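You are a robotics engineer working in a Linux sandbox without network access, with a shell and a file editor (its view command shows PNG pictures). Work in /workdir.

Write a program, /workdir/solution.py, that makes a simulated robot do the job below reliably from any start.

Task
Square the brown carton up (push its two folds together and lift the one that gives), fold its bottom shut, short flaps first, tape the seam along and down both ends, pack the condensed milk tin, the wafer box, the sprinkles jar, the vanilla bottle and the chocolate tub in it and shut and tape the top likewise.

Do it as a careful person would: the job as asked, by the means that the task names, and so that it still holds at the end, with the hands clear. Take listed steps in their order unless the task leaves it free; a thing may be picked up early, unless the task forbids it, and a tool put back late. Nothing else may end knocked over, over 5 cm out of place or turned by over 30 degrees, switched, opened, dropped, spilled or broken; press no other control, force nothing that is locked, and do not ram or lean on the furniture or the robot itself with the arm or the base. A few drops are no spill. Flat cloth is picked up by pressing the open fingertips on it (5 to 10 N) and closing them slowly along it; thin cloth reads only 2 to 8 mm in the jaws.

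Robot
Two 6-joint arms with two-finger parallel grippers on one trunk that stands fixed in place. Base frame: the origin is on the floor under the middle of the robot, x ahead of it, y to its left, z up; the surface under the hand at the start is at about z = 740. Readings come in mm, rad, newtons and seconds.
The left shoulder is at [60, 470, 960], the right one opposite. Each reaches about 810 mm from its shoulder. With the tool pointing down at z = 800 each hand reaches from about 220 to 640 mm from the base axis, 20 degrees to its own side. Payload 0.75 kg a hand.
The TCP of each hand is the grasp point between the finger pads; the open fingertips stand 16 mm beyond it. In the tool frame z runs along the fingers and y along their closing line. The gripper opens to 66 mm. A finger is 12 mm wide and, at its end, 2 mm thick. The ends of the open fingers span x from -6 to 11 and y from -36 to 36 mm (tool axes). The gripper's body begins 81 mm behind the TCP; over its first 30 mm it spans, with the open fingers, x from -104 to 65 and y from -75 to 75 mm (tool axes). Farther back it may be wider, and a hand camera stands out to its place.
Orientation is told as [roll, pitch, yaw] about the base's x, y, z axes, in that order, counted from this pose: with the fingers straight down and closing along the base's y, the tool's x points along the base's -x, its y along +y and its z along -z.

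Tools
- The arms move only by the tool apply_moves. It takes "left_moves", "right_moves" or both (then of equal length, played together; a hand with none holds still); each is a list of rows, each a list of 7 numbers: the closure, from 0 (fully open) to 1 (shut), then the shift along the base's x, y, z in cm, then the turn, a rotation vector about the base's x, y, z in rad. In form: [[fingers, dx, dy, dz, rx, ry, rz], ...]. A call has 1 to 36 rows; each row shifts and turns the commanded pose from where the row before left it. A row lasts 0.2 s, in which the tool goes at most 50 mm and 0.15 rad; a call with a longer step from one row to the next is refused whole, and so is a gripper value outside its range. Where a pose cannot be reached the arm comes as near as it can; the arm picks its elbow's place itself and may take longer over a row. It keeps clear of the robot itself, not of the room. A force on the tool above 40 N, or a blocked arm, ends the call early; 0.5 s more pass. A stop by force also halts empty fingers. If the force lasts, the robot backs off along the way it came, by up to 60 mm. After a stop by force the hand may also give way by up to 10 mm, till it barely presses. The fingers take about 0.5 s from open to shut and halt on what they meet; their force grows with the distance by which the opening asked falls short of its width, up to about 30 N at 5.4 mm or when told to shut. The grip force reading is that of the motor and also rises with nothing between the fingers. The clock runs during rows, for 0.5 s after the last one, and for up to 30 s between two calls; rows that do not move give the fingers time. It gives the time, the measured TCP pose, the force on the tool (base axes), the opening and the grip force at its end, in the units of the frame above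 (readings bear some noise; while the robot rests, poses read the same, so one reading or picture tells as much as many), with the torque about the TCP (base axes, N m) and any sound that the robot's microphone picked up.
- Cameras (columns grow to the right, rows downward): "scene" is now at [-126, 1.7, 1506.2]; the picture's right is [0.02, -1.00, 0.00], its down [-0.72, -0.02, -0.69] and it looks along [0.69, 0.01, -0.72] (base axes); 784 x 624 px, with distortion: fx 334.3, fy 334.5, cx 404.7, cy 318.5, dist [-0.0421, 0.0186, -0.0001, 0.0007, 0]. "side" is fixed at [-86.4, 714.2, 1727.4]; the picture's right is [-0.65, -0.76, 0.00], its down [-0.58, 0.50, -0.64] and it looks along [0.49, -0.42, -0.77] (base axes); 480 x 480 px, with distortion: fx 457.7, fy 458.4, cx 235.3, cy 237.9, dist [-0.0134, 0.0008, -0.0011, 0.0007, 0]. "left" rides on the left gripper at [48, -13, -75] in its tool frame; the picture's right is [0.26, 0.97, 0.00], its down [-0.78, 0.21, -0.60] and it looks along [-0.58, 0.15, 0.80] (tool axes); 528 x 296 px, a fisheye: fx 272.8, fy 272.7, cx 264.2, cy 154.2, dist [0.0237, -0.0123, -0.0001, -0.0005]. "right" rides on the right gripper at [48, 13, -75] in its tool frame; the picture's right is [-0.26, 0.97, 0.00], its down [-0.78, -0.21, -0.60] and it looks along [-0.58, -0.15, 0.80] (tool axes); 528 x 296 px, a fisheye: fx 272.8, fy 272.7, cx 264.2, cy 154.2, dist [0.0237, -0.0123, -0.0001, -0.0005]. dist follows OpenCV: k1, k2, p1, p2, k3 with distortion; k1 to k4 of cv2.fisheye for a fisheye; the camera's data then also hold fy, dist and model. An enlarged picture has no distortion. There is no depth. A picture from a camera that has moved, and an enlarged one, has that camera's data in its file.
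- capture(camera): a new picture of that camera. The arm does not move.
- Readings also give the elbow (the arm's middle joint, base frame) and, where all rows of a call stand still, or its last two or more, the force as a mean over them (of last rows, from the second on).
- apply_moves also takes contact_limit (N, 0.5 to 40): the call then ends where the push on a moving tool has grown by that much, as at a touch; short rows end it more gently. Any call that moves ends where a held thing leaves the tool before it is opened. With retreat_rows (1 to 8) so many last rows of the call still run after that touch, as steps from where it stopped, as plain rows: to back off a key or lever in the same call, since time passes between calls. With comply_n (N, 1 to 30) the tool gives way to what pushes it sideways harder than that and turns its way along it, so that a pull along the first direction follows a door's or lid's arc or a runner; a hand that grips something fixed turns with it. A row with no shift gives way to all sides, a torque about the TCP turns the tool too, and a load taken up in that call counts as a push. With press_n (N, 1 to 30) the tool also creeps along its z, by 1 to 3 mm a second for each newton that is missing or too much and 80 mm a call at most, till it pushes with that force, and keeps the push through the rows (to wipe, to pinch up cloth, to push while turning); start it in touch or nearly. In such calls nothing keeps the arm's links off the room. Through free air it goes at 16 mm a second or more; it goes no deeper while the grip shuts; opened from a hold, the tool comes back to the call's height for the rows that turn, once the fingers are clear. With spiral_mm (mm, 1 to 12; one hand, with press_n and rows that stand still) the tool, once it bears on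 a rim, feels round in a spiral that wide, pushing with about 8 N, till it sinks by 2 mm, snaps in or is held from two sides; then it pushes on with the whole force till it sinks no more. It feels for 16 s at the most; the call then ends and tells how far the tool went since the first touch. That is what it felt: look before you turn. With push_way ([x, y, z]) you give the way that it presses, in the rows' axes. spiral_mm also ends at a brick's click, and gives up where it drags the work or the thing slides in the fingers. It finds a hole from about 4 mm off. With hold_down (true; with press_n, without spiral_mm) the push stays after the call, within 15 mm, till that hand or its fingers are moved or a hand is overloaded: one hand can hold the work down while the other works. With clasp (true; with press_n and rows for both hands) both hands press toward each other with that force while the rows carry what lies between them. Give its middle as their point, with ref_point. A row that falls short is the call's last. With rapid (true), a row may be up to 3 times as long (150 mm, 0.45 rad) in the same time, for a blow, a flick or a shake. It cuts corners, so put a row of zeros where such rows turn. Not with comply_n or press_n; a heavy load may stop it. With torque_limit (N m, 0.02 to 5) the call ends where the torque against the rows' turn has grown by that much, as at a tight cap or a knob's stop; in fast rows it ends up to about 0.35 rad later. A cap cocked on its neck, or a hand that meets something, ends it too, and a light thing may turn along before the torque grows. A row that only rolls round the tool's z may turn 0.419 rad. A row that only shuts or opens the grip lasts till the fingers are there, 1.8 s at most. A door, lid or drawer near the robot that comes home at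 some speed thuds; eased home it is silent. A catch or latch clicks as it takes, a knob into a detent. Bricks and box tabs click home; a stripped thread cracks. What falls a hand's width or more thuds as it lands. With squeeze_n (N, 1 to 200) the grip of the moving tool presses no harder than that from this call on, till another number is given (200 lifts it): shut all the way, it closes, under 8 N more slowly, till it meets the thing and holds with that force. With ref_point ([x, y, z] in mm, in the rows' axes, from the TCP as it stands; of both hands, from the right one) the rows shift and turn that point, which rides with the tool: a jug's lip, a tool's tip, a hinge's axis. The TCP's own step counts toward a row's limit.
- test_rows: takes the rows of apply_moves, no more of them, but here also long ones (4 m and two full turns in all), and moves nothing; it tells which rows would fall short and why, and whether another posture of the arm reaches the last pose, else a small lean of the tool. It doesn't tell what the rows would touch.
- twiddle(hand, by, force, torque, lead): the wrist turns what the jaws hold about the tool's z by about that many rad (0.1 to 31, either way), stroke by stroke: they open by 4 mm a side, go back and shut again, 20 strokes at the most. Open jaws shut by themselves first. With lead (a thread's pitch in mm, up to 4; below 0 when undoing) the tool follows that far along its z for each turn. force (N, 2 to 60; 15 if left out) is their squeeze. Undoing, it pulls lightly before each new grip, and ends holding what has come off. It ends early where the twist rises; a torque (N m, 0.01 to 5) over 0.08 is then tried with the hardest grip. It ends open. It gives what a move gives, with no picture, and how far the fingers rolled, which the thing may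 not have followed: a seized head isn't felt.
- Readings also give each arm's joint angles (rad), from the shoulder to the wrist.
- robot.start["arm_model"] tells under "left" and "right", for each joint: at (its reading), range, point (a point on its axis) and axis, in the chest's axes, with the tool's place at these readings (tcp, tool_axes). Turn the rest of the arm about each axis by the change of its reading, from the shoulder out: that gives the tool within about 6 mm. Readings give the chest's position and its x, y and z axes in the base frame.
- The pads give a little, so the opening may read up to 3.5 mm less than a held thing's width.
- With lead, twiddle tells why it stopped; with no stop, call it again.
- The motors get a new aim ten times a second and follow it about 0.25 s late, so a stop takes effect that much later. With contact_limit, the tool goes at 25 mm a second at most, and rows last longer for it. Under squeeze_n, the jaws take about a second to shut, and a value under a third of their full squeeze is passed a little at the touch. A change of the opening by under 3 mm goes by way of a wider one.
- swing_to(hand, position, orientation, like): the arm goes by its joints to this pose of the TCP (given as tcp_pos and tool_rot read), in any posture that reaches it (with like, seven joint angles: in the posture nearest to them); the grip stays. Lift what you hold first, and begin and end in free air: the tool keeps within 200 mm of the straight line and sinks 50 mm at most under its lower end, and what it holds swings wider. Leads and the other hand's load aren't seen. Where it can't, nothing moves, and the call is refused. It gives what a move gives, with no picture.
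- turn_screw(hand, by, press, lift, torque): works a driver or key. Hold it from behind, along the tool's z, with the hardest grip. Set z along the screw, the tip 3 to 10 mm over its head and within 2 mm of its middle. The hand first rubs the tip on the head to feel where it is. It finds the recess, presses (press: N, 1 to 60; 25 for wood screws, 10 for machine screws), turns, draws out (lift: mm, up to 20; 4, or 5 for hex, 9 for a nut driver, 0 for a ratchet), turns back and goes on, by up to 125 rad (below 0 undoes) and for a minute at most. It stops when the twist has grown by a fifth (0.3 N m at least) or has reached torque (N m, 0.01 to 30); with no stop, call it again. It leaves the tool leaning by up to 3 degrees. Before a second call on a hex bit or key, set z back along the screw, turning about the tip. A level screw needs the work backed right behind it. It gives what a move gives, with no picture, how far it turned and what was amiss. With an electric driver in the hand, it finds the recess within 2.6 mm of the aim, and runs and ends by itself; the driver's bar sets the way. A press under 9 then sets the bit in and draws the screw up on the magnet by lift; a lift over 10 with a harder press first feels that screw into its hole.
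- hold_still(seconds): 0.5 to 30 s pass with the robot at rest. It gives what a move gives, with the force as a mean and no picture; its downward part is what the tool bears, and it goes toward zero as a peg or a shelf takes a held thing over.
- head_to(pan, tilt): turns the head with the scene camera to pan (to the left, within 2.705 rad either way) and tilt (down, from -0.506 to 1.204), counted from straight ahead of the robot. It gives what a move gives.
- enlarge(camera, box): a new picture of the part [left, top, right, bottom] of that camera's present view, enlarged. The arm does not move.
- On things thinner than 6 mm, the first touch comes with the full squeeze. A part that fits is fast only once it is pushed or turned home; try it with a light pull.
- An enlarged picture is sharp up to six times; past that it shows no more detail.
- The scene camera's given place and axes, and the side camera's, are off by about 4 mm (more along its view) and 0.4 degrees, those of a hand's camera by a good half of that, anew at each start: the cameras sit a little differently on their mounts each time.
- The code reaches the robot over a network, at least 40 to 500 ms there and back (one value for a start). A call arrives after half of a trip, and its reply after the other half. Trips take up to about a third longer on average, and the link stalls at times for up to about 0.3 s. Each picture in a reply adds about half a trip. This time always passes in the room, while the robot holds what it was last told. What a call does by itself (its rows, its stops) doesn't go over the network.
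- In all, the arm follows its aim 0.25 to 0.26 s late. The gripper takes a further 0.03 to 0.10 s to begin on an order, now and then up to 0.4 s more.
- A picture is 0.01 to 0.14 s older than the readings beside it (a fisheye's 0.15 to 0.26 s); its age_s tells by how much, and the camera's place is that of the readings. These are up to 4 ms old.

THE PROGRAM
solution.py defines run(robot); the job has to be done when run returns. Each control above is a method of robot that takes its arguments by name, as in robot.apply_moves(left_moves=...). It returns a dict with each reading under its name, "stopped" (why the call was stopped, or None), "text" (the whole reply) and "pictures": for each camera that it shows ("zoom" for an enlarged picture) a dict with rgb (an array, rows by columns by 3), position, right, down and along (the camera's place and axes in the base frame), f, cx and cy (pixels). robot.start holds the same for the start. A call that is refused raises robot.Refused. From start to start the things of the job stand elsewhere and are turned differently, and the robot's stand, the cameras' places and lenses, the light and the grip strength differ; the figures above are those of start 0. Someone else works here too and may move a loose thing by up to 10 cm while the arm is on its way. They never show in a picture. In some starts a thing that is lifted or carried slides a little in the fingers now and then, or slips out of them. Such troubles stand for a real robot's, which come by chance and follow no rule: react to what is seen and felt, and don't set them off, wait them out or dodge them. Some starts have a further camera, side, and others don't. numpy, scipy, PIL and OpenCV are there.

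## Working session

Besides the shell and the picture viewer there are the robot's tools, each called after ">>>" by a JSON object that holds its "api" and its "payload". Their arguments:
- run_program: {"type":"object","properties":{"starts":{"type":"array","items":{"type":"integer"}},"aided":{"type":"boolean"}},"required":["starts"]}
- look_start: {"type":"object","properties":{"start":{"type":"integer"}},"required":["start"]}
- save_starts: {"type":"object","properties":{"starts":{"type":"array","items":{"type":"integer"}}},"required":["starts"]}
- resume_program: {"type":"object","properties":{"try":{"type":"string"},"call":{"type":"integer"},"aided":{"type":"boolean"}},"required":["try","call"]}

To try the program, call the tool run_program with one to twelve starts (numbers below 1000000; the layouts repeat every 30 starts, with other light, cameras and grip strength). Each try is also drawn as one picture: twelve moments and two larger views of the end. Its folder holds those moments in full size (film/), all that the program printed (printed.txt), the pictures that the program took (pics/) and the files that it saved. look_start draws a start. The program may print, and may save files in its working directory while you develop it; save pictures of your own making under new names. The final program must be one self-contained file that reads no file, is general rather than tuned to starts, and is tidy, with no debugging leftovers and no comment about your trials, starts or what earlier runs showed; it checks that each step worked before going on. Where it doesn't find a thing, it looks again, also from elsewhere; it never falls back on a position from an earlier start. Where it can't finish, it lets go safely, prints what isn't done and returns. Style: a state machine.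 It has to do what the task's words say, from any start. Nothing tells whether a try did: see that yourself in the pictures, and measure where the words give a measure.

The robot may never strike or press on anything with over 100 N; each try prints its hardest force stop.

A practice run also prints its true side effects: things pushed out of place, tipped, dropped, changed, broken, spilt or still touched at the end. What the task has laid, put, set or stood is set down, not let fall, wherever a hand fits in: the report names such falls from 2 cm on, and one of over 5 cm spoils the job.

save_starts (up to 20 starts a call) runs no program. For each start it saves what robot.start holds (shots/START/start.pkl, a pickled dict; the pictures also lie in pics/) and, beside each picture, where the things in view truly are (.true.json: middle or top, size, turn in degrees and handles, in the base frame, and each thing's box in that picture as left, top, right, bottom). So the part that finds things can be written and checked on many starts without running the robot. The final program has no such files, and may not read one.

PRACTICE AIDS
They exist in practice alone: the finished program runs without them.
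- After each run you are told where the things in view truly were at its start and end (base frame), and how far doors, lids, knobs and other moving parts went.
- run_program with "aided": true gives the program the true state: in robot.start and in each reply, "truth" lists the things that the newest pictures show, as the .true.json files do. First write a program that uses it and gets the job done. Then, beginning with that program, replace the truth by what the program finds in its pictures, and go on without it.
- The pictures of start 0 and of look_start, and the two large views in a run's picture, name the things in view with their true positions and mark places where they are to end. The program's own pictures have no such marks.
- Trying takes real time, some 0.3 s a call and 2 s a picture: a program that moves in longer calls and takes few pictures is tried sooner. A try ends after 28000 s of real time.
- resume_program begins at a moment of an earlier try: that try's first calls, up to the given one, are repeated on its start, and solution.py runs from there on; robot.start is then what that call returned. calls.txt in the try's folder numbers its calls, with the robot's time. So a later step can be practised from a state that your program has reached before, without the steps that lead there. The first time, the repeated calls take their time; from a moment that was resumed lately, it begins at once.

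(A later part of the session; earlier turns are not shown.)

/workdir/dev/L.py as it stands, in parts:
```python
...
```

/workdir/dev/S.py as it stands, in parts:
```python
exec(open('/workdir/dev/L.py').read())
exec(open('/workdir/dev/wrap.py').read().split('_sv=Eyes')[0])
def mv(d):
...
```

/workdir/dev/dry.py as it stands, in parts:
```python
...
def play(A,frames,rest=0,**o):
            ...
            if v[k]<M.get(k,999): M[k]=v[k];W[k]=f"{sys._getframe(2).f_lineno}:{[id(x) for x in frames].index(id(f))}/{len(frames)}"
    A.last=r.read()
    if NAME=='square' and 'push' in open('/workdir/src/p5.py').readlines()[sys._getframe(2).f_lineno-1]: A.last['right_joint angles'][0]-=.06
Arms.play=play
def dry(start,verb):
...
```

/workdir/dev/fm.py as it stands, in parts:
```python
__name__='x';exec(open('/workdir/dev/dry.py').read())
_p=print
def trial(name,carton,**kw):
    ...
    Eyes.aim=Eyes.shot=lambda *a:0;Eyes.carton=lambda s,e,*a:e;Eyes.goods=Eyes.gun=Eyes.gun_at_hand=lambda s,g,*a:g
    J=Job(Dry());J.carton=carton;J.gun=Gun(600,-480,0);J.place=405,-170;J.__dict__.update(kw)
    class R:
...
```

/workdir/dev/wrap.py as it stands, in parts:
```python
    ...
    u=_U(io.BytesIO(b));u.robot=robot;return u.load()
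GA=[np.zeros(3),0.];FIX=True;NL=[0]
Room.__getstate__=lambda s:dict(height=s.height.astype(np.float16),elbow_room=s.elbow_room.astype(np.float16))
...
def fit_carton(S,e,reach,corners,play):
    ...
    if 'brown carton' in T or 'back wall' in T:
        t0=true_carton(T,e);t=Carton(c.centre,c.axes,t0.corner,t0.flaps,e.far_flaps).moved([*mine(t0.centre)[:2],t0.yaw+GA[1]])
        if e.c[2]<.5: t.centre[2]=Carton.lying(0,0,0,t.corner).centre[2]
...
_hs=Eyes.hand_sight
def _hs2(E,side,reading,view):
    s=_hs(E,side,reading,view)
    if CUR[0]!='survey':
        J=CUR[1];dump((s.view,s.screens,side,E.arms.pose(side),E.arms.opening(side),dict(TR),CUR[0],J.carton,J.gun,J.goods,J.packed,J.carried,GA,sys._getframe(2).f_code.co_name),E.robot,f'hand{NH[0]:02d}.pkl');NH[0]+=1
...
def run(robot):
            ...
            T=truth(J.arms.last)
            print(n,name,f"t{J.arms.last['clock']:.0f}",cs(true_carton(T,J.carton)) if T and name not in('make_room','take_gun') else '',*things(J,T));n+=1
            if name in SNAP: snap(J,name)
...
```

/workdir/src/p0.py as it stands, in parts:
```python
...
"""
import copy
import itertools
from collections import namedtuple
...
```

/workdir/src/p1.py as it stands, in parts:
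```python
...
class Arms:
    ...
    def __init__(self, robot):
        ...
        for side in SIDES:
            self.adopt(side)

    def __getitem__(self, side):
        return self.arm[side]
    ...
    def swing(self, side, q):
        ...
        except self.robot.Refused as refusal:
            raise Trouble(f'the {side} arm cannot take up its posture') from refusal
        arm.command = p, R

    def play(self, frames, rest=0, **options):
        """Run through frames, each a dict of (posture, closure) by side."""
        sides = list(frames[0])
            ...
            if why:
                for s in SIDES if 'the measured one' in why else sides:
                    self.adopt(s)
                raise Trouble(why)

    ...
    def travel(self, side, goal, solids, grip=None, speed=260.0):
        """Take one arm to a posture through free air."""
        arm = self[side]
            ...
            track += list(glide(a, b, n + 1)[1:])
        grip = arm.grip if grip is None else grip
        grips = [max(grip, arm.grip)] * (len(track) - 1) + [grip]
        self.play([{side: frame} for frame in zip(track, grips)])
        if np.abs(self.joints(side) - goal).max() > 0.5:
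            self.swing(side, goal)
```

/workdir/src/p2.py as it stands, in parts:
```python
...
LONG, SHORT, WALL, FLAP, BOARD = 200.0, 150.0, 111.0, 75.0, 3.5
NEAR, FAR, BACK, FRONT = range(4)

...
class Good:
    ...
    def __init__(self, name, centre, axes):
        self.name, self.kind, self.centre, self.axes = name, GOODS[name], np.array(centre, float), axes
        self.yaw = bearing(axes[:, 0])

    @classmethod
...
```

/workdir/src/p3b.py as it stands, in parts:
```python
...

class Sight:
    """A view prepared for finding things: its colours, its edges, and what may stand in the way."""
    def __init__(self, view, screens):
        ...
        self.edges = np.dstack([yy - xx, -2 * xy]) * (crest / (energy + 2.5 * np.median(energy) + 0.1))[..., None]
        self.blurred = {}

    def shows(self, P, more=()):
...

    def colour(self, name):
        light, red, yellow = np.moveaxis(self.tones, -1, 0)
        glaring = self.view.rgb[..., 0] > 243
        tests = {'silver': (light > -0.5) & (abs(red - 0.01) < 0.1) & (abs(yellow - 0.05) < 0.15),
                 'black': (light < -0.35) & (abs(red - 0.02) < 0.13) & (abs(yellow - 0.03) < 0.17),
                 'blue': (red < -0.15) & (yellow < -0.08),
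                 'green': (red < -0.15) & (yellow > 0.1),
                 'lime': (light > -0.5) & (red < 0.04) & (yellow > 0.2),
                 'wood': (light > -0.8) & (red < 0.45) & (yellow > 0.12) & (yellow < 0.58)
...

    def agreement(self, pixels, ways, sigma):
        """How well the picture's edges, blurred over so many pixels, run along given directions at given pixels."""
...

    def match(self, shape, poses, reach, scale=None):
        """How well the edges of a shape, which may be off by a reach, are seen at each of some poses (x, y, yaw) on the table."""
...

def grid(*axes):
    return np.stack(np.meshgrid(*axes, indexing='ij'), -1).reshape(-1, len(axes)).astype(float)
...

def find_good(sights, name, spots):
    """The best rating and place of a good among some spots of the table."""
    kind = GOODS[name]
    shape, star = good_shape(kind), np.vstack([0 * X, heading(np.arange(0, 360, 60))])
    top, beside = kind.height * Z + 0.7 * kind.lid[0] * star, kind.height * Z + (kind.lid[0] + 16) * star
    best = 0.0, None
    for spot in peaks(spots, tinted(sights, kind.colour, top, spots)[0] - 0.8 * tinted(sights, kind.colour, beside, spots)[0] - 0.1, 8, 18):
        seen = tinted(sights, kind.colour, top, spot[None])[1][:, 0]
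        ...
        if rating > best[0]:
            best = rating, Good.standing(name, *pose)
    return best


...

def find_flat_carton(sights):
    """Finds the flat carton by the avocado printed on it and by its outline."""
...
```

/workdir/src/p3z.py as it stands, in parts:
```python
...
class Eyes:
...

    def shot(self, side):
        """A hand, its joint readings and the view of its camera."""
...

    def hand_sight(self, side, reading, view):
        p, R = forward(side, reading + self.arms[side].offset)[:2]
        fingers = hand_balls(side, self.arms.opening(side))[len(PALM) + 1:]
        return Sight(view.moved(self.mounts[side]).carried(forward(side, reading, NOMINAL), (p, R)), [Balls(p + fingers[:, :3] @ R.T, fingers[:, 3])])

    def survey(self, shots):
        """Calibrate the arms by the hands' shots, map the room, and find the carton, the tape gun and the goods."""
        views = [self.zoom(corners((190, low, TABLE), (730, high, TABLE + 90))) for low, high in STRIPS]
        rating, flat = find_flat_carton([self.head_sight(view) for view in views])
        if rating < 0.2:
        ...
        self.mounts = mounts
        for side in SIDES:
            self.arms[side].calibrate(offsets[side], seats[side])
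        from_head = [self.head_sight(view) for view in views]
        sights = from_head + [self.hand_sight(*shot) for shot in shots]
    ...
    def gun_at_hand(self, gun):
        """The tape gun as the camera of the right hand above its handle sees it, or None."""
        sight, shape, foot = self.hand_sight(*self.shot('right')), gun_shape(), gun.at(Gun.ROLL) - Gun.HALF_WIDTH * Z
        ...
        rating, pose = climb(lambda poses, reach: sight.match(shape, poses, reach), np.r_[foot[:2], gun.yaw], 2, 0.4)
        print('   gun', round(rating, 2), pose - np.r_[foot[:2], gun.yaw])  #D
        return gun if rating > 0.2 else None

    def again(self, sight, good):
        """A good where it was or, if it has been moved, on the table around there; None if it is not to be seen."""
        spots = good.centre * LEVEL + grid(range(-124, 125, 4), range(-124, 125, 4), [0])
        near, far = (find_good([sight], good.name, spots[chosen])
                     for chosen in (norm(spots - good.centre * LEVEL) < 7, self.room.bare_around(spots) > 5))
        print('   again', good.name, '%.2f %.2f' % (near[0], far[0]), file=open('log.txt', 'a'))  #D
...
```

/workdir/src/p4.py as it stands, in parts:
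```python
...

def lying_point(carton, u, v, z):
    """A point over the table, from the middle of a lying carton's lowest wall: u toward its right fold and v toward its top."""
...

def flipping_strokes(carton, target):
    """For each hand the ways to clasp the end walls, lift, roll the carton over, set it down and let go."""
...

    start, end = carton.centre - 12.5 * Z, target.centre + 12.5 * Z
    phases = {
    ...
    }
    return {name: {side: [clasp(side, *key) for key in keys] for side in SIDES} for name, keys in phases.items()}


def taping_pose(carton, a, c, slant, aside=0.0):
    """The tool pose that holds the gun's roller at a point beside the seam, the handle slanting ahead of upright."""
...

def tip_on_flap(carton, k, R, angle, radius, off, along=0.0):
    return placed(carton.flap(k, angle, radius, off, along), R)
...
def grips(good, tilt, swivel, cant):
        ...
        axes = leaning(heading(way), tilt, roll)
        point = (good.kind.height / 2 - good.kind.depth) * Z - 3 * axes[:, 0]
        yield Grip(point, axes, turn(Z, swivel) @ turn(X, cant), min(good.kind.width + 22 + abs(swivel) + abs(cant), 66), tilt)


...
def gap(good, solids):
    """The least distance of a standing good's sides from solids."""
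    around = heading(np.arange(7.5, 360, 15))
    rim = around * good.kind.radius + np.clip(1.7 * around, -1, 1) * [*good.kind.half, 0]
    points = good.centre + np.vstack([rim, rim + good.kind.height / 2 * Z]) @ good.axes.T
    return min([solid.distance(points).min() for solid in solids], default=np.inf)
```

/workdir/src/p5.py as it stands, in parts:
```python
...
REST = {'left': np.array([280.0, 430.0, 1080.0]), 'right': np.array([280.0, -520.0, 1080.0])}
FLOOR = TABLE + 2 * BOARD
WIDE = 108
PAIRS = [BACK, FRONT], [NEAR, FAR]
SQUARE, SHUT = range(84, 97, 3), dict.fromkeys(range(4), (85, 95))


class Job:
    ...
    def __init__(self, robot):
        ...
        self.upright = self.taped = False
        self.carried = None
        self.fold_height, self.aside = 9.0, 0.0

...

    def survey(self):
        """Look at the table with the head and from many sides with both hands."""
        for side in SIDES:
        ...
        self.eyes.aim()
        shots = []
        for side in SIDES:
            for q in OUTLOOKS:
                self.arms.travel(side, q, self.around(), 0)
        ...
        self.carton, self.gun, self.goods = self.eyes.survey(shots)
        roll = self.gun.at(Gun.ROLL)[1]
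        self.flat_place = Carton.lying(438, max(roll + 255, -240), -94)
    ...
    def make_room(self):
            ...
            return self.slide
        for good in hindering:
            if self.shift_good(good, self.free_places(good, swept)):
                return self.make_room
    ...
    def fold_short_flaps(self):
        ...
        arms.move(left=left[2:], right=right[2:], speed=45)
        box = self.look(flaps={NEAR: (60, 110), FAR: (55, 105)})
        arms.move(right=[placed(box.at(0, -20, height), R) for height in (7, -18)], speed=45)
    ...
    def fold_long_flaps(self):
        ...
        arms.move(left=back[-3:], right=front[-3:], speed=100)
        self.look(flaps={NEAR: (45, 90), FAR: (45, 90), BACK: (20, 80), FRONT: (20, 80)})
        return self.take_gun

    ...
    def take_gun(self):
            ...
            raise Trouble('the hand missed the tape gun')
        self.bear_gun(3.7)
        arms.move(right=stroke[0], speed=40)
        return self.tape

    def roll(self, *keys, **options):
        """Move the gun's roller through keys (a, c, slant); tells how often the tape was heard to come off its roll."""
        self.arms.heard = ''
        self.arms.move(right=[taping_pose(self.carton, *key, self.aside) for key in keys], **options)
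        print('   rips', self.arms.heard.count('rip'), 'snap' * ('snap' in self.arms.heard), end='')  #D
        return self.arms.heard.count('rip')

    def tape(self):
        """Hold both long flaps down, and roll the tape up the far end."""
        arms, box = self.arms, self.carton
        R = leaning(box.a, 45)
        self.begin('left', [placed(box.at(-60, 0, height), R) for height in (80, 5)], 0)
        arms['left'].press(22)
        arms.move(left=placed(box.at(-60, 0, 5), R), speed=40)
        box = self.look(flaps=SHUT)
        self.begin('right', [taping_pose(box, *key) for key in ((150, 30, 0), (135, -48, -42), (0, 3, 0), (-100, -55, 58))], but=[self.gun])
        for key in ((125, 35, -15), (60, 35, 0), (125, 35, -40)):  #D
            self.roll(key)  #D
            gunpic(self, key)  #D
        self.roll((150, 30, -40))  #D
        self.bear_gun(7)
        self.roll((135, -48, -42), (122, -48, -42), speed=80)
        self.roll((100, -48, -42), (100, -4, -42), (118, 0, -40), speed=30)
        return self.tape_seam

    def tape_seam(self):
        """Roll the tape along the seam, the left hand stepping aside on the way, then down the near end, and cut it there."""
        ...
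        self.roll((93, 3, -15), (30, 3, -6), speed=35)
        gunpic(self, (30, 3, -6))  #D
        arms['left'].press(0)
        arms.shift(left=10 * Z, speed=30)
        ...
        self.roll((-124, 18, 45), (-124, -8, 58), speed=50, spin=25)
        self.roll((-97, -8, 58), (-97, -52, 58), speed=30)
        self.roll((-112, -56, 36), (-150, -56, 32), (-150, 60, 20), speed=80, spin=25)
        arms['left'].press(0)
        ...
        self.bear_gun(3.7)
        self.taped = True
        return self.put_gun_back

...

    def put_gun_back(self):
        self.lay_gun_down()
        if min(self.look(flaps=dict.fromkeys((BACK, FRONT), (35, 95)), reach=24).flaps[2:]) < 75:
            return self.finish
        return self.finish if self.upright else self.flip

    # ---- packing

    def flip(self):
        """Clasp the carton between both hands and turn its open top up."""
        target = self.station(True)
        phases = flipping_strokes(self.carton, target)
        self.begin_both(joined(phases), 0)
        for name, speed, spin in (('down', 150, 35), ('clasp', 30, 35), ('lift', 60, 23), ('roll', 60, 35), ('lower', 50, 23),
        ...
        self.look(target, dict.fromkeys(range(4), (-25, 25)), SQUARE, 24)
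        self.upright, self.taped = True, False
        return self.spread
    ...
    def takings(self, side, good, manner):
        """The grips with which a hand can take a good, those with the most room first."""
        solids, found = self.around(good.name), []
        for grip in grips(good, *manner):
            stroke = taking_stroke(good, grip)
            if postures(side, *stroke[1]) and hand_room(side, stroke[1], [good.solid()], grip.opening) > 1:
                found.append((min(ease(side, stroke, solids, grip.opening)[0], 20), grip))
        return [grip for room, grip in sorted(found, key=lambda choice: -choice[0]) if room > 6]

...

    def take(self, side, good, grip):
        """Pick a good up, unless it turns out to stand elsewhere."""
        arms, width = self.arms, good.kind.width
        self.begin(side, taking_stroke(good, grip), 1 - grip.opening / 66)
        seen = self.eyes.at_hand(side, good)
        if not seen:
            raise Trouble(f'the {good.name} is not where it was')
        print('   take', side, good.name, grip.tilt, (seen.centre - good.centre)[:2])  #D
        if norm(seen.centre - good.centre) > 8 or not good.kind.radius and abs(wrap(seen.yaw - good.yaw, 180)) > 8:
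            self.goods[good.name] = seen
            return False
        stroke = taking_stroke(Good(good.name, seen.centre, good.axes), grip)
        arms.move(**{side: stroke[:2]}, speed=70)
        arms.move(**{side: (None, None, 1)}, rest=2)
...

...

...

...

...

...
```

View /workdir/v/a.jpg

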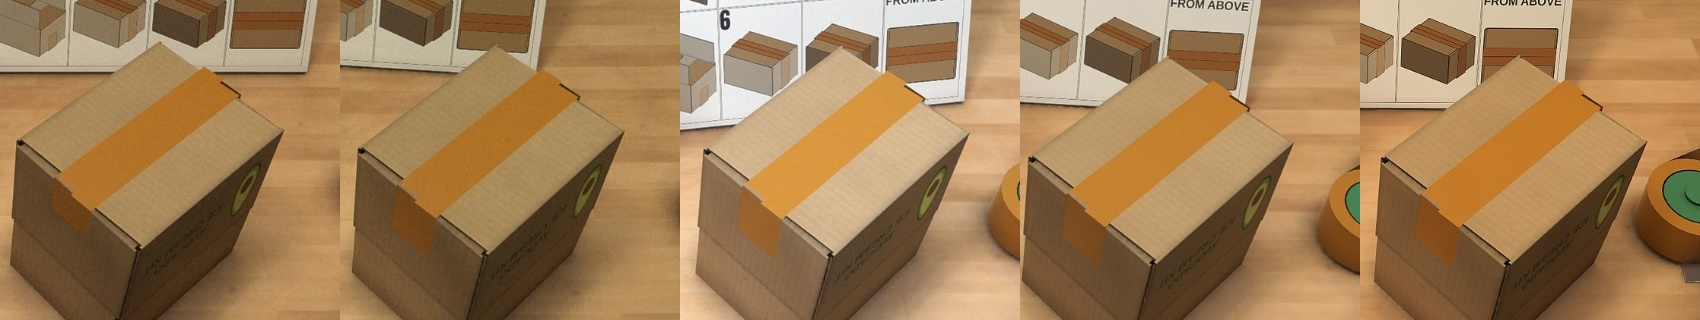

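```bash
cd /workdir; cat > /tmp/e.py <<'E'
exec(open('/workdir/dev/ed.py').read())
between("    def match(self, shape, poses, reach, scale=None):","def grid(",'''    def match(self, shape, poses, reach):
        """How well the edges of a shape, which may be off by a reach, are seen at each of some poses (x, y, yaw) on the table."""
        places = poses * LEVEL + TABLE * Z
        return self.match_in_space(shape, places, turn(Z, poses[:, 2]), reach * self.view.scale(places.mean(0) + shape[:, 0].mean(0)))

    def match_in_space(self, shape, places, axes, sigma):
        if len(places) > 500:
            return np.concatenate([self.match_in_space(shape, places[k:k + 500], axes[k:k + 500], sigma) for k in range(0, len(places), 500)])
        R = np.swapaxes(axes, 1, 2)
        P = places[:, None] + shape[:, 0] @ R
        pixels = self.view.project(P)
        ways = self.view.project(P + shape[:, 1] @ R) - pixels
        weights = norm(ways) + 1e-6
        return (self.agreement(pixels, ways, sigma) * weights).sum(1) / weights.sum(1)


''')
sub("class Sight:",'''def drum(centre, radius, half, eye):
    """The edges that an eye sees of a cylinder along the z axis."""
    ray = eye - centre
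    span, R = np.degrees(np.arccos(min(radius / norm(ray * LEVEL), 0.9))), turn(Z, bearing(ray))
    rims = [arc(s * half * Z, radius, 180 if s * ray[2] > half else span, 4) for s in (1, -1)]
    sides = lines([(radius * heading(s * span) - half * Z, radius * heading(s * span) + half * Z) for s in (1, -1)], 4)
    return np.vstack(rims + [sides]) @ R.T + [centre, 0 * Z]


class Sight:''')
sub("def find_flat_carton(sights):",'''def fit_held_gun(sights, p, R):
    """How the gun sits in the hand that stands at a pose: the rating, and the roller's place and the gun's axes in tool axes."""
    def poses(slips):
        axes = R @ Gun.hold(48).T @ Rotation.from_rotvec(slips[:, 3:] / [70, 190, 190]).as_matrix()
        return p + np.einsum('nij,nj->ni', axes, slips[:, :3] - Gun.HANDLE), axes

    def rate(slips, reach):
        (places, axes), total = poses(slips), 0
        for sight in sights:
            eye = (sight.view.place - places.mean(0)) @ axes.mean(0)
            for shape in (drum(0 * Z, 12.5, 25, eye), drum(Gun.ROLL, Gun.ROLL_RADIUS, 24.5, eye)):
                total += sight.match_in_space(shape, places, axes, reach * sight.view.scale(places.mean(0))) / (2 * len(sights))
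        return total

    slips = grid(range(-20, 21, 4), [0], [0], [0], range(-60, 61, 4), range(-28, 29, 4))
    steps = grid(*[(-1, 0, 1)] * 6)
    steps[:, 4:] += steps[:, [2, 1]] * [1, -1]
    for reach in (4, 3, 3, 2, 2, 1, 1, 0.5):
        ratings = rate(slips, reach)
        best = slips[ratings.argmax()]
        slips = best + 0.7 * reach * steps
    place, axes = poses(best[None])
    return ratings.max(), ((place[0] - p) @ R, R.T @ axes[0])


def find_flat_carton(sights):''')
E
python3 /tmp/e.py; cat > dev/t1.py <<'E'
exec(open('dev/S.py').read())
ims=[]
for s in (0,3,4,8,9,15,18):
  o=[]
  for k in range(4):
    key,L,R,H,(p,A),box,T,GA[:]=undump(open(f'runs/067_start{s}/gun{k:02d}.pkl','rb').read(),None)
    r,(pl,G)=fit_held_gun([Sight(L,[]),Sight(H,[])],p,A)
    o.append(f"{r:.2f} {I(Gun.hold(52)@pl+Gun.HANDLE)}{I(np.degrees(rotvec(Gun.hold(52)@G)))}")
    c,G=p+A@pl,A@G
    if k==3: o.append(I((c-box.at(0,0,0))@box.axes))
    if k==0 and s in(3,15):
      for v in (L,H):
        e=(v.place-c)@G;sh=np.vstack([drum(0*Z,12.5,25,e),drum(Gun.ROLL,53,24.5,e)])[:,0];im=dots(v,c+sh@G.T,k=2 if v is L else 1);ims.append(im[290:,330:630] if v is L else im[130:520,200:590])
  print(s,*o)
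sheet(ims,4,w=330)
E
python3 dev/t1.py
```

```text
0 0.42 [1 2 -7][0 2 0] 0.34 [9 10 -12][-3 4 4] 0.44 [0 -1 -7][0 2 0] 0.42 [7 2 -4][0 0 0] [31 9 11]
3 0.41 [-1 2 -7][0 2 -2] 0.36 [0 3 -7][0 3 1] 0.43 [-2 0 -7][-2 2 -3] 0.38 [2 3 -6][0 2 0] [31 11 11]
4 0.43 [1 3 -5][0 2 -2] 0.36 [4 5 -6][0 2 1] 0.41 [0 -1 -5][-3 2 -3] 0.39 [3 2 -5][0 2 -1] [32 9 12]
8 0.46 [2 2 12][0 -5 -2] 0.41 [3 2 13][-1 -4 0] 0.49 [2 1 12][-1 -4 0] 0.42 [6 2 11][0 -4 0] [32 -4 10]
9 0.46 [0 2 13][-1 -4 0] 0.41 [4 3 13][0 -5 1] 0.47 [1 -1 14][-2 -5 -1] 0.45 [4 2 12][0 -4 1] [30 -7 11]
15 0.44 [-1 3 -24][1 6 1] 0.33 [0 4 -25][-2 7 3] 0.39 [-1 1 -23][-3 6 -1] 0.33 [3 6 -25][-2 7 2] [33 30 11]
18 0.47 [-1 -1 14][0 -5 -3] 0.40 [2 4 13][0 -4 1] 0.47 [1 -2 15][-2 -5 -4] 0.38 [3 1 13][-3 -4 -1] [30 -8 11]
```

View /workdir/v/a.jpg

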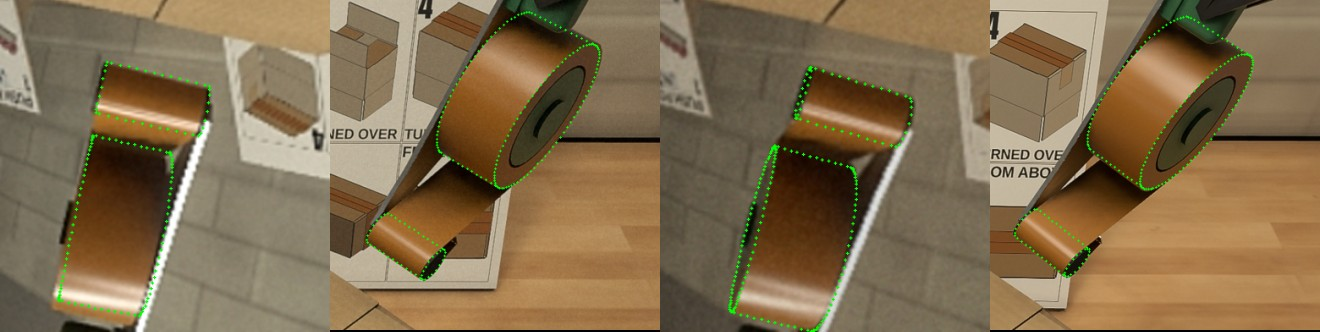

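```bash
cd /workdir
cat > /tmp/e.py <<'E'
exec(open('/workdir/dev/ed.py').read())
# gun in hand
sub('''the rating, and the roller's place and the gun's axes in tool axes."""''','''the rating, and the roller's place in tool axes with the angle of the hold."""''')
sub("((place[0] - p) @ R, R.T @ axes[0])","((place[0] - p) @ R, 48 - np.degrees(best[4] / 190))")
sub("    place, axes = poses(best[None])\n","    place = poses(best[None])[0]\n")
between("def taping_pose(","def tip_on_flap",'''def taping_pose(carton, hold, a, c, slant):
    """The tool pose that brings the gun's roller to a point in the plane of the seam, the handle slanting ahead of upright."""
    x, (roller, angle) = -Z * cos(slant) + carton.a * sin(slant), hold
    return placed(carton.at(a, -3, c), np.column_stack([x, np.cross(-carton.b, x), -carton.b]) @ Gun.hold(angle), roller)


''')
sub("    def again(self, sight, good):",'''    def held_gun(self):
        """How the tape gun sits in the right hand, as the scene camera and that of the left hand see it."""
        p, R = self.arms.pose('right')
        roll = p + R @ Gun.hold(52).T @ (Gun.ROLL - Gun.HANDLE)
        sights = [self.hand_sight(*self.shot('left')), self.head_sight(self.zoom(corners(roll - 130, roll + 100)))]
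        rating, hold = fit_held_gun(sights, p, R)
        print('   hold', round(rating, 2), Gun.hold(52) @ hold[0] + Gun.HANDLE, round(hold[1]), end='')  #D
        if rating < 0.26:
            raise Trouble('the tape gun does not sit well in the hand')
        return hold

    def is_taped(self, carton):
        """Tells whether tape is seen all along the seam and down the near end."""
        sight = self.head_sight(self.zoom(board_edges(carton)[0][:, 0]))
        line = np.array([carton.at(a, 0, BOARD) for a in range(-92, 93, 8)] + [carton.at(-LONG / 2 - BOARD, 0, -c) for c in (10, 18, 26, 34)])
        warmth = {b: sight.view.sample(sight.tones, line + b * carton.b)[0][:, 1:].sum(1) for b in (-45, -8, 8, 45)}
        more = (warmth[-8] + warmth[8] - warmth[-45] - warmth[45]) / 2
        print('   tape seen', '%.2f' % more[:-4].min(), (100 * more[-4:]).astype(int), sight.shows(line).mean().round(2))  #D
        return bool((more > 0.2).all())

    def again(self, sight, good):''')
between("    def roll(self, *keys","    def tape_seam",'''    def roll(self, *keys, **options):
        """Move the gun's roller through keys (a, c, slant); tells how often the tape was heard to come off its roll."""
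        self.arms.heard = ''
        self.arms.move(right=[taping_pose(self.carton, self.hold, *key) for key in keys], **options)
        print(' r', self.arms.heard.count('rip'), 'snap' * ('snap' in self.arms.heard), sep='', end='')  #D
        return self.arms.heard.count('rip')

    def tape(self):
        """Hold both long flaps down, see how the gun sits in the hand, and roll the tape up the far end."""
        arms, box = self.arms, self.carton
        R = leaning(box.a, 45)
        self.begin('left', [placed(box.at(-60, 0, height), R) for height in (80, 5)], 0)
        arms['left'].press(22)
        arms.move(left=placed(box.at(-60, 0, 5), R), speed=40)
        box = self.look(flaps=SHUT)
        keys = (130, 35, -35), (135, -50, -42), (0, 3, 0), (-100, -55, 58)
        self.begin('right', [taping_pose(box, self.hold, *key) for key in keys], but=[self.gun])
        self.hold = self.eyes.held_gun()
        self.bear_gun(7)
        self.roll((140, 10, -40), (135, -52, -42), (122, -52, -42), speed=80)
        self.rips += self.roll((100, -52, -42), (100, -4, -42), (118, 0, -40), speed=30)
        if not self.rips:
            raise Trouble('the tape does not stick to the far end')
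        return self.tape_seam

''')
sub("        gunpic(self, (30, 3, -6))  #D\n","")
sub("(-97, -52, 58)","(-97, -56, 58)")
sub("(-112, -56, 36), (-150, -56, 32)","(-112, -58, 36), (-150, -56, 32)")
sub("        self.taped = True\n        return self.put_gun_back","        return self.put_gun_back")
between("    def put_gun_back(self):","    # ---- packing",'''    def put_gun_back(self):
        self.lay_gun_down()
        self.look(flaps=dict.fromkeys((BACK, FRONT), (35, 95)), reach=24)
        return self.check_tape

    def check_tape(self):
        """Go on if the seam is taped, or else tape it."""
        self.taped = self.rips > 0 and min(self.carton.flaps[2:]) > 75 and self.eyes.is_taped(self.carton)
        if self.taped:
            return self.finish if self.upright else self.flip
        return self.centre if self.astray() else self.take_gun

''')
sub("FRONT: (20, 80)})\n        return self.take_gun","FRONT: (20, 80)})\n        return self.check_tape")
sub("self.look(flaps={NEAR: (45, 90), FAR: (45, 90), BACK: (20, 80), FRONT: (20, 80)})\n","if min(self.look(flaps={NEAR: (80, 95), FAR: (80, 95), BACK: (0, 80), FRONT: (0, 80)}).flaps[2:]) < 30:\n            raise Trouble('a long flap did not fold')\n")
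sub("FAR: (55, 105)})","FAR: (70, 85)})")
sub("self.fold_height, self.aside = 9.0, 0.0","self.fold_height, self.rips = 9.0, 0")
sub("self.carried = None\n        self.fold","self.carried = self.missing = self.hold = None\n        self.fold")
sub("self.upright, self.taped = True, False","self.upright, self.taped, self.rips = True, False, 0")
sub("        self.bear_gun(3.7)\n        arms.move(right=stroke[0], speed=40)","        self.hold = -Gun.HANDLE @ Gun.hold(52), 52\n        self.bear_gun(3.7)\n        arms.move(right=stroke[0], speed=40)")
sub("        print('   gun', round(rating, 2), pose - np.r_[foot[:2], gun.yaw])  #D\n        return gun if rating > 0.2 else None","        return rating > 0.25 and norm(pose[:2] - foot[:2]) < 6")
sub('"""The tape gun as the camera of the right hand above its handle sees it, or None."""','"""Tells whether the camera of the right hand, above the handle, sees the tape gun where it was."""')
# travel through the straight wrist by joints
between("        grip = arm.grip if grip is None else grip\n",None,'''        grip = arm.grip if grip is None else grip
        frames = [{side: (q, max(grip, arm.grip))} for q in track[:-1]] + [{side: (goal, grip)}]
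        while frames:
            bends = np.array([frame[side][0][4] for frame in frames]) * np.sign(arm.q[4])
            if bends.min() >= 0:
                return self.play(frames)
            across = np.argmax(bends < 0)
            before = max(np.flatnonzero(bends[:across] > 0.2) + 1, default=0)
            after = across + min(np.flatnonzero(np.abs(bends[across:]) > 0.2), default=len(frames) - 1 - across)
            if before:
                self.play(frames[:before])
            self.swing(side, frames[after][side][0])
            frames = frames[after:]
''')
sub('"""Take one arm to a posture through free air."""','"""Take one arm to a posture through free air; where the wrist passes through straight, it swings by its joints."""')
sub("        arm.command = p, R\n","        arm.command = p, R\n        if self.last['stopped']:\n            raise Trouble(self.last['stopped'])\n")
sub('''            raise Trouble(f'the {side} arm cannot take up its posture') from refusal''','''            self.adopt(side)
            print('   refused', refusal)  #D
            raise Trouble(f'the {side} arm cannot take up its posture') from refusal''')
sub('''                for s in SIDES if 'the measured one' in why else sides:
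                    self.adopt(s)
''','')
sub("    def play(self, frames",'''    def settle(self):
        """Give both arms a known command that keeps them where they are."""
        for side in SIDES:
            self.adopt(side)
            with contextlib.suppress(Trouble):
                self.swing(side, np.clip(self[side].q, LOW + 0.05, HIGH - 0.05))

    def play(self, frames''')
sub("import copy\n","import contextlib\nimport copy\n")
sub("        for side in SIDES:\n            self.arms.swing(side, self.arms.joints(side))\n","        self.arms.settle()\n")
# clasping
between("def flipping_strokes(","    start, end = carton.centre - 12.5",'''def clasping(side, centre, yaw, roll, pitch, push):
    """The pose of a hand that pushes so far into an end wall, rolled about the fingers and pitched down by a share."""
    sign = 1 if side == 'left' else -1
    line = heading(yaw if side == 'left' else ROLLING_YAW)
    R = turn(line, roll) @ tool_axes(sign * line, -sign * Z)
    upper = np.sign(R[2, 1]) if pitch else 0
    point = centre - sign * heading(yaw) * (LONG / 2 + BOARD - push) + 33 * abs(upper) * Z
    return (*placed(point, turn(np.cross(Z, sign * line), pitch * (28 if side == 'left' else 45)) @ R, [5, 33 * upper, 16]), 0)


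def centring_strokes(carton, target):
    """For each hand the way to clasp the end walls, shift the carton over the table and let go."""
    roll = 90 if carton.far_flaps else -90
    start, end = (place.centre + 12.5 * np.sign(roll) * Z for place in (carton, target))
    keys = [(start + 110 * Z, carton.yaw, -30), (start, carton.yaw, -20), (start, carton.yaw, 10),
            (end, target.yaw, 10), (end, target.yaw, -20), (end + 110 * Z, target.yaw, -35)]
    return {side: [clasping(side, centre, yaw, roll, 1, push) for centre, yaw, push in keys] for side in SIDES}


def flipping_strokes(carton, target):
    """For each hand the ways to clasp the end walls, lift, roll the carton over, set it down and let go."""
    middle, yaw = (carton.centre + target.centre) / 2 * LEVEL + [-15, 50, 950], ROLLING_YAW
''')
sub("[clasp(side, *key) for key in keys]","[clasping(side, *key) for key in keys]")
sub("def lying_point(","ROLLING_YAW = -65\n\n\ndef lying_point(")
# goods that lie
sub("        self.yaw = bearing(axes[:, 0])\n","        self.stands = axes[2, 2] > 0.5\n        self.yaw = bearing(axes[:, 0] if self.stands else axes[:, 2])\n")
sub("- good.kind.depth) * Z - 3 * axes[:, 0]\n","- good.kind.depth) * Z - 3 * axes[:, 0]\n        point = point if good.stands else -8 * axes[:, 2] - 3 * axes[:, 0]\n")
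sub('''    points = good.centre + np.vstack([rim, rim + good.kind.height / 2 * Z]) @ good.axes.T''','''    points = good.centre + np.vstack([rim + z * good.kind.height * Z for z in (-0.4, 0, 0.5)]) @ good.axes.T''')
sub("a standing good's sides","a good's sides")
sub('''def find_good(sights, name, spots):
    """The best rating and place of a good among some spots of the table."""
    kind = GOODS[name]
''','''def find_upright(sights, kind, spots):
    """The best rating and pose of a standing thing among some spots of the table."""
''')
sub("    best = 0.0, None\n    for spot in peaks(spots, tinted(sights, kind","    best = 0.0, 0 * Z\n    for spot in peaks(spots, tinted(sights, kind")
sub('''            best = rating, Good.standing(name, *pose)
    return best
''','''            best = rating, pose
    return best


def find_good(sights, name, spots, floor=TABLE):
    """The best rating and place of a standing good."""
    rating, pose = find_upright(sights, GOODS[name]._replace(height=GOODS[name].height + floor - TABLE), spots)
    return rating, Good.standing(name, *pose, floor)


def find_fallen(sights, name, spots, floor=TABLE):
    """The best rating and place of a good that lies on its side."""
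    kind, found = GOODS[name], []
    if not kind.radius:
        for (wide, high), roll in ((kind.half, 90), (kind.half[::-1], 0)):
            rating, pose = find_upright(sights, kind._replace(half=(kind.height / 2, wide), height=2 * high + floor - TABLE, lid=(wide, 0)), spots)
            found.append((rating, Good(name, [*pose[:2], floor + high], turn(Z, pose[2]) @ turn(Y, 90) @ turn(Z, roll))))
        return max(found, key=lambda choice: choice[0])
    (lid, thick), top, middle = kind.lid, kind.height / 2, (kind.radius + floor - TABLE) * Z
    neck = thick + 2.5 * (kind.radius - lid)
    marks = middle + (top - thick / 2) * X + lid * np.array([lean(Y, 180 + angle) for angle in (-25, 0, 25)])

    def rate(poses, reach):
        share, seen = tinted(sights, kind.colour, marks, poses)
        axes, total = turn(Z, poses[:, 2].mean()) @ turn(Y, 90), 0
        for sight, weight in zip(sights, seen):
            eye = (sight.view.place - poses.mean(0) * LEVEL - TABLE * Z - middle) @ axes
            shape = np.vstack([drum(-neck / 2 * Z, kind.radius, top - neck / 2, eye), drum((top - thick / 2) * Z, lid, thick / 2, eye)])
            if weight.any():
                total = total + weight * sight.match(shape[::2] @ turn(Y, -90) + [middle, 0 * Z], poses, reach)
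        return (0.6 + 0.4 * share) * total / (seen.sum(0) + 0.3)

    rounds = [spots + yaw * Z for yaw in range(0, 360, 12)]
    for pose in peaks(np.vstack(rounds), np.concatenate([rate(poses, 3) for poses in rounds]) + 1, 6, 6):
        found += [climb(rate, pose + yaw * Z, 2, 2) for yaw in (0, 180)]
    rating, pose = max(found, key=lambda choice: choice[0])
    return rating, Good(name, [*pose[:2], floor + kind.radius], turn(Z, pose[2]) @ turn(Y, 90))
''')
sub("        self.blurred = {}\n","        self.blurred, self.masks = {}, {}\n")
sub("    def colour(self, name):\n",'''    def colour(self, name):
        """Which pixels have a colour."""
        if name not in self.masks:
            self.masks = {name: self.colours()[name].astype(np.float32)}
        return self.masks[name]

    def colours(self):
''')
between("        tests = {'silver'","    def agreement",'''        return {'silver': (light > -0.5) & (abs(red - 0.01) < 0.1) & (abs(yellow - 0.05) < 0.15),
                'black': (light < -0.35) & (abs(red - 0.02) < 0.13) & (abs(yellow - 0.03) < 0.17),
                'blue': (red < -0.15) & (yellow < -0.08),
                'green': (red < -0.15) & (yellow > 0.1),
                'lime': (light > -0.5) & (red < 0.04) & (yellow > 0.2),
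                'wood': (light > -0.8) & (red < 0.45) & (yellow > 0.12) & (yellow < 0.58)
                & ((red > 0.05 + 0.25 * yellow) & (red + yellow > 0.52 * self.warmth) | glaring),
                'pink': (red > 0.22) & (yellow < 0.03),
                'yellow': (light > -0.35) & (yellow - red > 0.33) & (red > -0.08)}

''')
sub("        near, far = (find_good([sight], good.name, spots[chosen])\n","        near, far = ((find_good if good.stands else find_fallen)([sight], good.name, spots[chosen])\n")
sub("for chosen in (norm(spots - good.centre * LEVEL) < 7, self.room.bare_around(spots) > 5))","for chosen in (close, close | (self.room.bare_around(spots) > 5)))")
sub("        near, far = ((find","        close = norm(spots - good.centre * LEVEL) < 7\n        near, far = ((find")
open('/workdir/src/p3z.py','a').write('''
    def in_carton(self, good):
        """A good that has just been packed, as the camera of the right hand sees it, or None."""
        spots = good.centre * LEVEL + grid(range(-16, 17, 4), range(-16, 17, 4), [0])
        rating, seen = find_good([self.hand_sight(*self.shot('right'))], good.name, spots, FLOOR)
        print('   packed %.2f' % rating, (seen.centre - good.centre)[:2], end='')  #D
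        return seen if rating > 0.08 else None

    def anywhere(self, name, shots, carton, others):
        """A good, standing or lying, on the table or in the carton, as the head and the hands' shots show it, or None."""
        screens = carton.solids() + others
        sights = [self.head_sight(view, screens) for view in self.strips()] + [self.hand_sight(*shot, screens) for shot in shots]
        spots = grid(range(180, 760, 6), range(-560, 500, 6), [0])
        spots = spots[np.min([solid.distance(spots + (TABLE + 30) * Z) for solid in screens], 0) > 12]
        inside = (np.abs((spots - carton.centre) @ carton.axes)[:, :2] < [LONG / 2, SHORT / 2]).all(1) & (carton.c[2] > 0.5)
        places = (spots[~inside & (self.room.distance(spots + (TABLE + 20) * Z) > 0)], TABLE), (spots[inside], FLOOR)
        found = [find(sights, name, *place) for find in (find_good, find_fallen) for place in places if len(place[0])]
        print('   anywhere', *['%.2f %s' % (r, g.centre) for r, g in found])  #D
        rating, good = max(found, key=lambda choice: choice[0])
        return good if rating > 0.13 else None
''')
sub("    def hand_sight(self, side, reading, view):","    def hand_sight(self, side, reading, view, screens=()):")
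sub("        return Sight(view.moved(self.mounts[side]).carried(forward(side, reading, NOMINAL), (p, R)), [Balls(","        view = view.moved(self.mounts[side]).carried(forward(side, reading, NOMINAL), (p, R))\n        return Sight(view, [*screens, Balls(")
sub("        views = [self.zoom(corners((190, low, TABLE), (730, high, TABLE + 90))) for low, high in STRIPS]\n","        views = self.strips()\n")
sub("    def shot(self, side):",'''    def strips(self):
        """Enlarged views that together hold the table."""
        return [self.zoom(corners((190, low, TABLE), (730, high, TABLE + 90))) for low, high in STRIPS]

    def shot(self, side):''')
sub("FLOOR = TABLE + 2 * BOARD\n","")
sub("NEAR, FAR, BACK, FRONT = range(4)","FLOOR = TABLE + 2 * BOARD\nNEAR, FAR, BACK, FRONT = range(4)")
between("        shots = []\n        for side in SIDES:\n            for q in OUTLOOKS","        roll = self.gun.at",'''        self.carton, self.gun, self.goods = self.eyes.survey(self.tour())
''')
sub("    def survey(self):\n",'''    def tour(self):
        """Shots of the table from all outlooks that are free."""
        shots = []
        for side in SIDES:
            for q in OUTLOOKS:
                if not self.carton or body(side, q).clearance(self.around()) > 20:
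                    self.arms.travel(side, q, self.around(), 0)
                    shots.append(self.eyes.shot(side))
            for a in (-50, 50) if self.upright and side == 'right' else ():
                self.begin(side, [(self.carton.at(a, -20, 130), leaning(self.carton.b, 15, 180))], 0)
                shots.append(self.eyes.shot(side))
            self.rest(side)
        return shots

    def survey(self):
''')
between("    def take(self, side, good, grip):","    def raise_flaps",'''    def take(self, side, good, grip):
        """Pick a good up, unless it turns out to stand elsewhere."""
        arms, width = self.arms, good.kind.width
        self.begin(side, taking_stroke(good, grip), 1 - grip.opening / 66)
        seen = self.eyes.at_hand(side, good)
        if not seen:
            self.missing = good.name
            raise Trouble(f'the {good.name} is not where it was')
        print('   take', side, good.name, grip.tilt, (seen.centre - good.centre)[:2], end='')  #D
        if norm(seen.centre - good.centre) > 8 or not (good.kind.radius and good.stands) and abs(wrap(seen.yaw - good.yaw, 180)) > 8:
            self.goods[good.name] = seen
            return False
        stroke = taking_stroke(Good(good.name, seen.centre, good.axes), grip)
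        arms.move(**{side: stroke[:2]}, speed=70)
        arms.move(**{side: (None, None, 1)}, rest=2)
        if abs(arms.opening(side) - width + 1.5) > 5:
            arms.move(**{side: (None, None, 1 - grip.opening / 66)}, rest=2)
            arms.move(**{side: stroke[0]}, speed=70)
            raise Trouble(f'the hand missed the {good.name}')
        arms[side].held, self.carried = [held_balls(good, grip)], (good, grip)
        arms.move(**{side: stroke[2]}, speed=60)
        return True

    def set_down(self, side, place, grip, height, opening):
        arms = self.arms
        stroke = setting_stroke(place, grip, height)
        self.begin(side, stroke, but=[place.name])
        arms.move(**{side: stroke[1]}, speed=110)
        arms.move(**{side: stroke[2]}, speed=30)
        if arms.opening(side) < 8:
            raise Trouble(f'the {place.name} has slipped from the hand')
        if height > 100 and arms.pose(side)[0][2] > stroke[2][0][2] + 20:
            raise Trouble(f'the {place.name} does not go down into its place')
        arms.move(**{side: (None, None, 1 - opening / 66)}, rest=2)
        arms[side].held, self.carried = [], None
        arms.move(**{side: (stroke[2][0] + max(height - 30, 50) * Z, None)}, speed=110)

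    def pack(self):
        """Set the next good into the carton, or bring one into the right hand's reach."""
        self.rest()
        self.look()
        if not self.goods:
            return self.raise_flaps
        self.goods = self.eyes.goods(self.goods, self.carton.solids())
        for self.leeway in LEEWAYS:
            for good in self.goods.values():
                plan = good.stands and self.packing(good)
                if plan:
                    if self.take('right', good, plan[0]):
                        self.stow(*plan)
                    return self.pack
            for good in self.goods.values():
                places = (place for place in self.free_places(good, []) if self.packing(place, 10, 3))
                if self.shift_good(good, list(itertools.islice(places, 4))):
                    return self.pack
        raise Trouble('no hand can get at the goods')

    def stow(self, grip, place):
        """Set the good in the right hand into the carton, and see that it stands there."""
        self.set_down('right', place, grip, 150, place.kind.width + 8)
        self.arms.move(right=(None, None, 0))
        seen = self.eyes.in_carton(place)
        if not seen:
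            self.missing = place.name
            raise Trouble(f'the {place.name} is not to be seen in the carton')
        self.packed[place.name] = seen
        del self.goods[place.name]

''')
sub("if room > 6]","if room > self.leeway]")
sub("        solids, found = self.around(good.name), []\n","        solids, found = self.around(good.name), []\n        sure = self.around(good.name, self.eyes.room)\n")
sub("[good.solid()], grip.opening) > 1:","sure + [good.solid()], grip.opening) > 1:")
sub('''        for good in hindering:
            if self.shift_good(good, self.free_places(good, swept)):''','''        for self.leeway, good in itertools.product(LEEWAYS, hindering):
            if self.shift_good(good, self.free_places(good, swept)):''')
sub("self.fold_height, self.rips = 9.0, 0","self.fold_height, self.rips, self.leeway = 9.0, 0, LEEWAYS[0]")
sub("WIDE = 108\n","WIDE = 108\n# The room asked for around a hand that takes a good. The map of the room errs on the safe side, so it may be cut into at need.\nLEEWAYS = 6, 1, -6, -14\n")
between("    def let_go(self):",None,'''    def let_go(self):
        """Put back what the hands still hold, and take both out of the way."""
        arms = self.arms
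        for side in SIDES:
            arms[side].press(0)
        arms.settle()
        for side in SIDES:
            if arms.opening(side) < 8 and (arms[side].held or arms.opening(side) > 1):
                if arms[side].held and self.carried:
                    self.missing, self.carried = self.carried[0].name, None
                arms[side].held = []
                arms.move(**{side: (None, None, 0.6)}, rest=2)
            self.back_off(side)
            if arms[side].held and self.carried:
                self.set_down(side, *self.carried, 20, self.carried[1].opening)
            elif arms[side].held:
                self.bear_gun(3.7)
                self.lay_gun_down()
        self.rest()

    def recover(self):
        """Let go, find the carton and the tape gun again, and go on with the step that the carton's shape calls for."""
        self.let_go()
        if not self.carton:
            return self.survey
        self.gun = self.eyes.gun(self.gun)
        if self.carton.c[2] < 0.5:
            box = self.look(corners=range(2, 71, 6), reach=WIDE)
            return self.search if self.missing else self.stand if box.corner > 25 else self.make_room
        self.look(reach=WIDE)
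        box = self.look(flaps=dict.fromkeys((BACK, FRONT), (-90, 100)))
        if min(box.flaps[2:]) > 30:
            return self.check_tape
        self.look(flaps=dict.fromkeys((NEAR, FAR), (-90, 100)))
        return self.search if self.missing else self.spread if self.upright and self.goods else self.raise_flaps

    def search(self):
        """Look everywhere for the good that has gone missing."""
        name = self.missing
        others = [good.solid() for good in {**self.goods, **self.packed}.values() if good.name != name] + self.gun.solids()
        good = self.eyes.anywhere(name, self.tour(), self.carton, others)
        if not good:
            raise Trouble(f'the {name} is not to be seen')
        self.goods[name], self.missing = good, None
        if self.upright and Solid(self.carton.centre, [LONG / 2, SHORT / 2, WALL], self.carton.axes).distance(good.centre) < 0:
            self.packed[name] = self.goods.pop(name)
        return self.spread if self.upright else self.make_room

    def astray(self):
        """Tells whether the carton stands too far from its station for the hands to work on it."""
        off = self.carton.pose - self.station(self.upright).pose
        return norm(off[:2]) > 20 or abs(off[2]) > 4.5

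    def centre(self):
        """Bring the carton back to its station."""
        target = self.carton.moved(self.station(self.upright).pose)
        strokes = centring_strokes(self.carton, target)
        self.begin_both(strokes, 0)
        self.arms.move(**strokes, speed=45)
        return self.check_tape if min(self.look(target, reach=32).flaps[2:]) > 30 else self.fold_short_flaps
''')
sub("                return self.raise_flaps\n        return self.fold_short_flaps","                return self.raise_flaps\n        return self.centre if self.astray() else self.fold_short_flaps")
s=open('/workdir/dev/wrap.py').read()
s=s.replace("FIX=True","FIX=False").replace("t0=true_carton(T,e);","t0=true_carton(T,c);").replace("def _hs2(E,side,reading,view):\n    s=_hs(E,side,reading,view)\n    if CUR[0]!='survey':","def _hs2(E,side,*a):\n    s=_hs(E,side,*a)\n    if CUR[0] not in('survey','search'):")
s=s[:s.index("NG=[0]")]+'''_an=Eyes.anywhere;NG=[0]
def _an2(E,name,shots,carton,others):
    v=E.strips();sc=carton.solids()+others
    dump(([(s.view,s.screens) for s in [E.head_sight(x,sc) for x in v]+[E.hand_sight(*x,sc) for x in shots]],name,carton,others,dict(TR),GA),E.robot,f'any{NG[0]:02d}.pkl');NG[0]+=1
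    return _an(E,name,shots,carton,others)
Eyes.anywhere=_an2
'''
s=s.replace("name not in('make_room','take_gun') else","name not in('make_room','take_gun','pack') else")
open('/workdir/dev/wrap.py','w').write(s)
s=open('/workdir/dev/dry.py').read()
s=s.replace("Arms.play=play","Arms.play=play;Eyes.held_gun=lambda s:HOLD or J.hold;HOLD=None;Eyes.is_taped=lambda *a:True;Eyes.in_carton=lambda s,g:g").replace("    A.last=r.read()\n","    A.last=r.read();A.heard='rip'\n")
open('/workdir/dev/dry.py','w').write(s)
s=open('/workdir/dev/fm.py').read()
s=s.replace("J.place=405,-170;","J.place=405,-170;J.hold=-Gun.HANDLE@Gun.hold(52),52;")+'''
if 'hold' in sys.argv:
 for h in (45,57):
  HOLD=-Gun.HANDLE@Gun.hold(h),h
  for yaw in (-50,-46,-42):
    for x in (395,420): _p(h,yaw,x,*[trial('tape tape_seam',Carton.standing(x,y,yaw,up,88,(90,90,50,50))).rjust(5) for up in (0,1) for y in range(-190,-120,30)],*[trial('centre',Carton.standing(x+dx,-170,yaw,up,88,(90,90,50,50)),upright=up) for up in (0,1) for dx in (-30,30)])
'''
open('/workdir/dev/fm.py','w').write(s)
E
python3 /tmp/e.py; python3 dev/fm.py hold; dev/par dev/dry.py | cut -c1-330
```

```text
45 -50 395     8    17    22     3    11    16 9 9 23 22
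45 -50 420  !358    10    17  !358     5    11 9 7 23 17
45 -46 395    14    21    23     9    14    19 9 6 23 21
45 -46 420     6    16    21     2    10    15 16 10 23 15
45 -42 395    19    23    23    12    17    22 16 12 23 19
45 -42 420  !340     4     5     8    14    18 7 8 23 14
57 -50 395     8    17  !363     3    11    14 9 9 23 22
57 -50 420  !358    10  !363  !358     5    11 9 7 23 17
57 -46 395    14    21    23     9    14    19 9 6 23 21
57 -46 420  !343     7    10     2    10    15 16 10 23 15
57 -42 395     4     9    10    12    17    21 16 12 23 19
57 -42 420  !340  !343  !343     4     9    11 7 8 23 14
Traceback (most recent call last):
 File "/workdir/dev/dry.py", line 52, in <module>
 for s in sys.argv[1:]: dry(int(s),len(sys.argv)==2)
 ~~~^^^^^^^^^^^^^^^^^^^^^^^^^
 File "/workdir/dev/dry.py", line 45, in dry
 NAME=state.__name__;M.clear();t0=time.time();state=state()
 ~~~~~^^
 File "/workdir/src/p5.py", line 142, in make_room
 if self.shift_good(good, self.free_places(good, swept)):
 ~~~~~~~~~~~~~~~^^^^^^^^^^^^^^^^^^^^^^^^^^^^^^^^^^^^^
 File "/workdir/src/p5.py", line 462, in shift_good
 for place, grip in itertools.product(near, self.takings(side, good, manner)[:4] if near else []):
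 ~~~~~~~~~~~~^^^^^^^^^^^^^^^^^^^^
 File "/workdir/src/p5.py", line 422, in takings
 for grip in grips(good, *manner):
 ~~~~~^^^^^^^^^^^^^^^
 File "/workdir/src/p4.py", line 177, in grips
 point = point if good.stands else -8 * axes[:, 2] - 3 * axes[:, 0]
 ^^^^^^^^^^^
AttributeError: 'Good' object has no attribute 'stands'
Traceback (most recent call last):
 File "/workdir/dev/dry.py", line 52, in <module>
 for s in sys.argv[1:]: dry(int(s),len(sys.argv)==2)
 ~~~^^^^^^^^^^^^^^^^^^^^^^^^^
 File "/workdir/dev/dry.py", line 45, in dry
 NAME=state.__name__;M.clear();t0=time.time();state=state()
 ~~~~~^^
 File "/workdir/src/p5.py", line 142, in make_room
 if self.shift_good(good, self.free_places(good, swept)):
 ~~~~~~~~~~~~~~~^^^^^^^^^^^^^^^^^^^^^^^^^^^^^^^^^^^^^
 File "/workdir/src/p5.py", line 462, in shift_good
 for place, grip in itertools.product(near, self.takings(side, good, manner)[:4] if near else []):
 ~~~~~~~~~~~~^^^^^^^^^^^^^^^^^^^^
 File "/workdir/src/p5.py", line 422, in takings
 for grip in grips(good, *manner):
 ~~~~~^^^^^^^^^^^^^^^
 File "/workdir/src/p4.py", line 177, in grips
 point = point if good.stands else -8 * axes[:, 2] - 3 * axes[:, 0]
 ^^^^^^^^^^^
AttributeError: 'Good' object has no attribute 'stands'
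```

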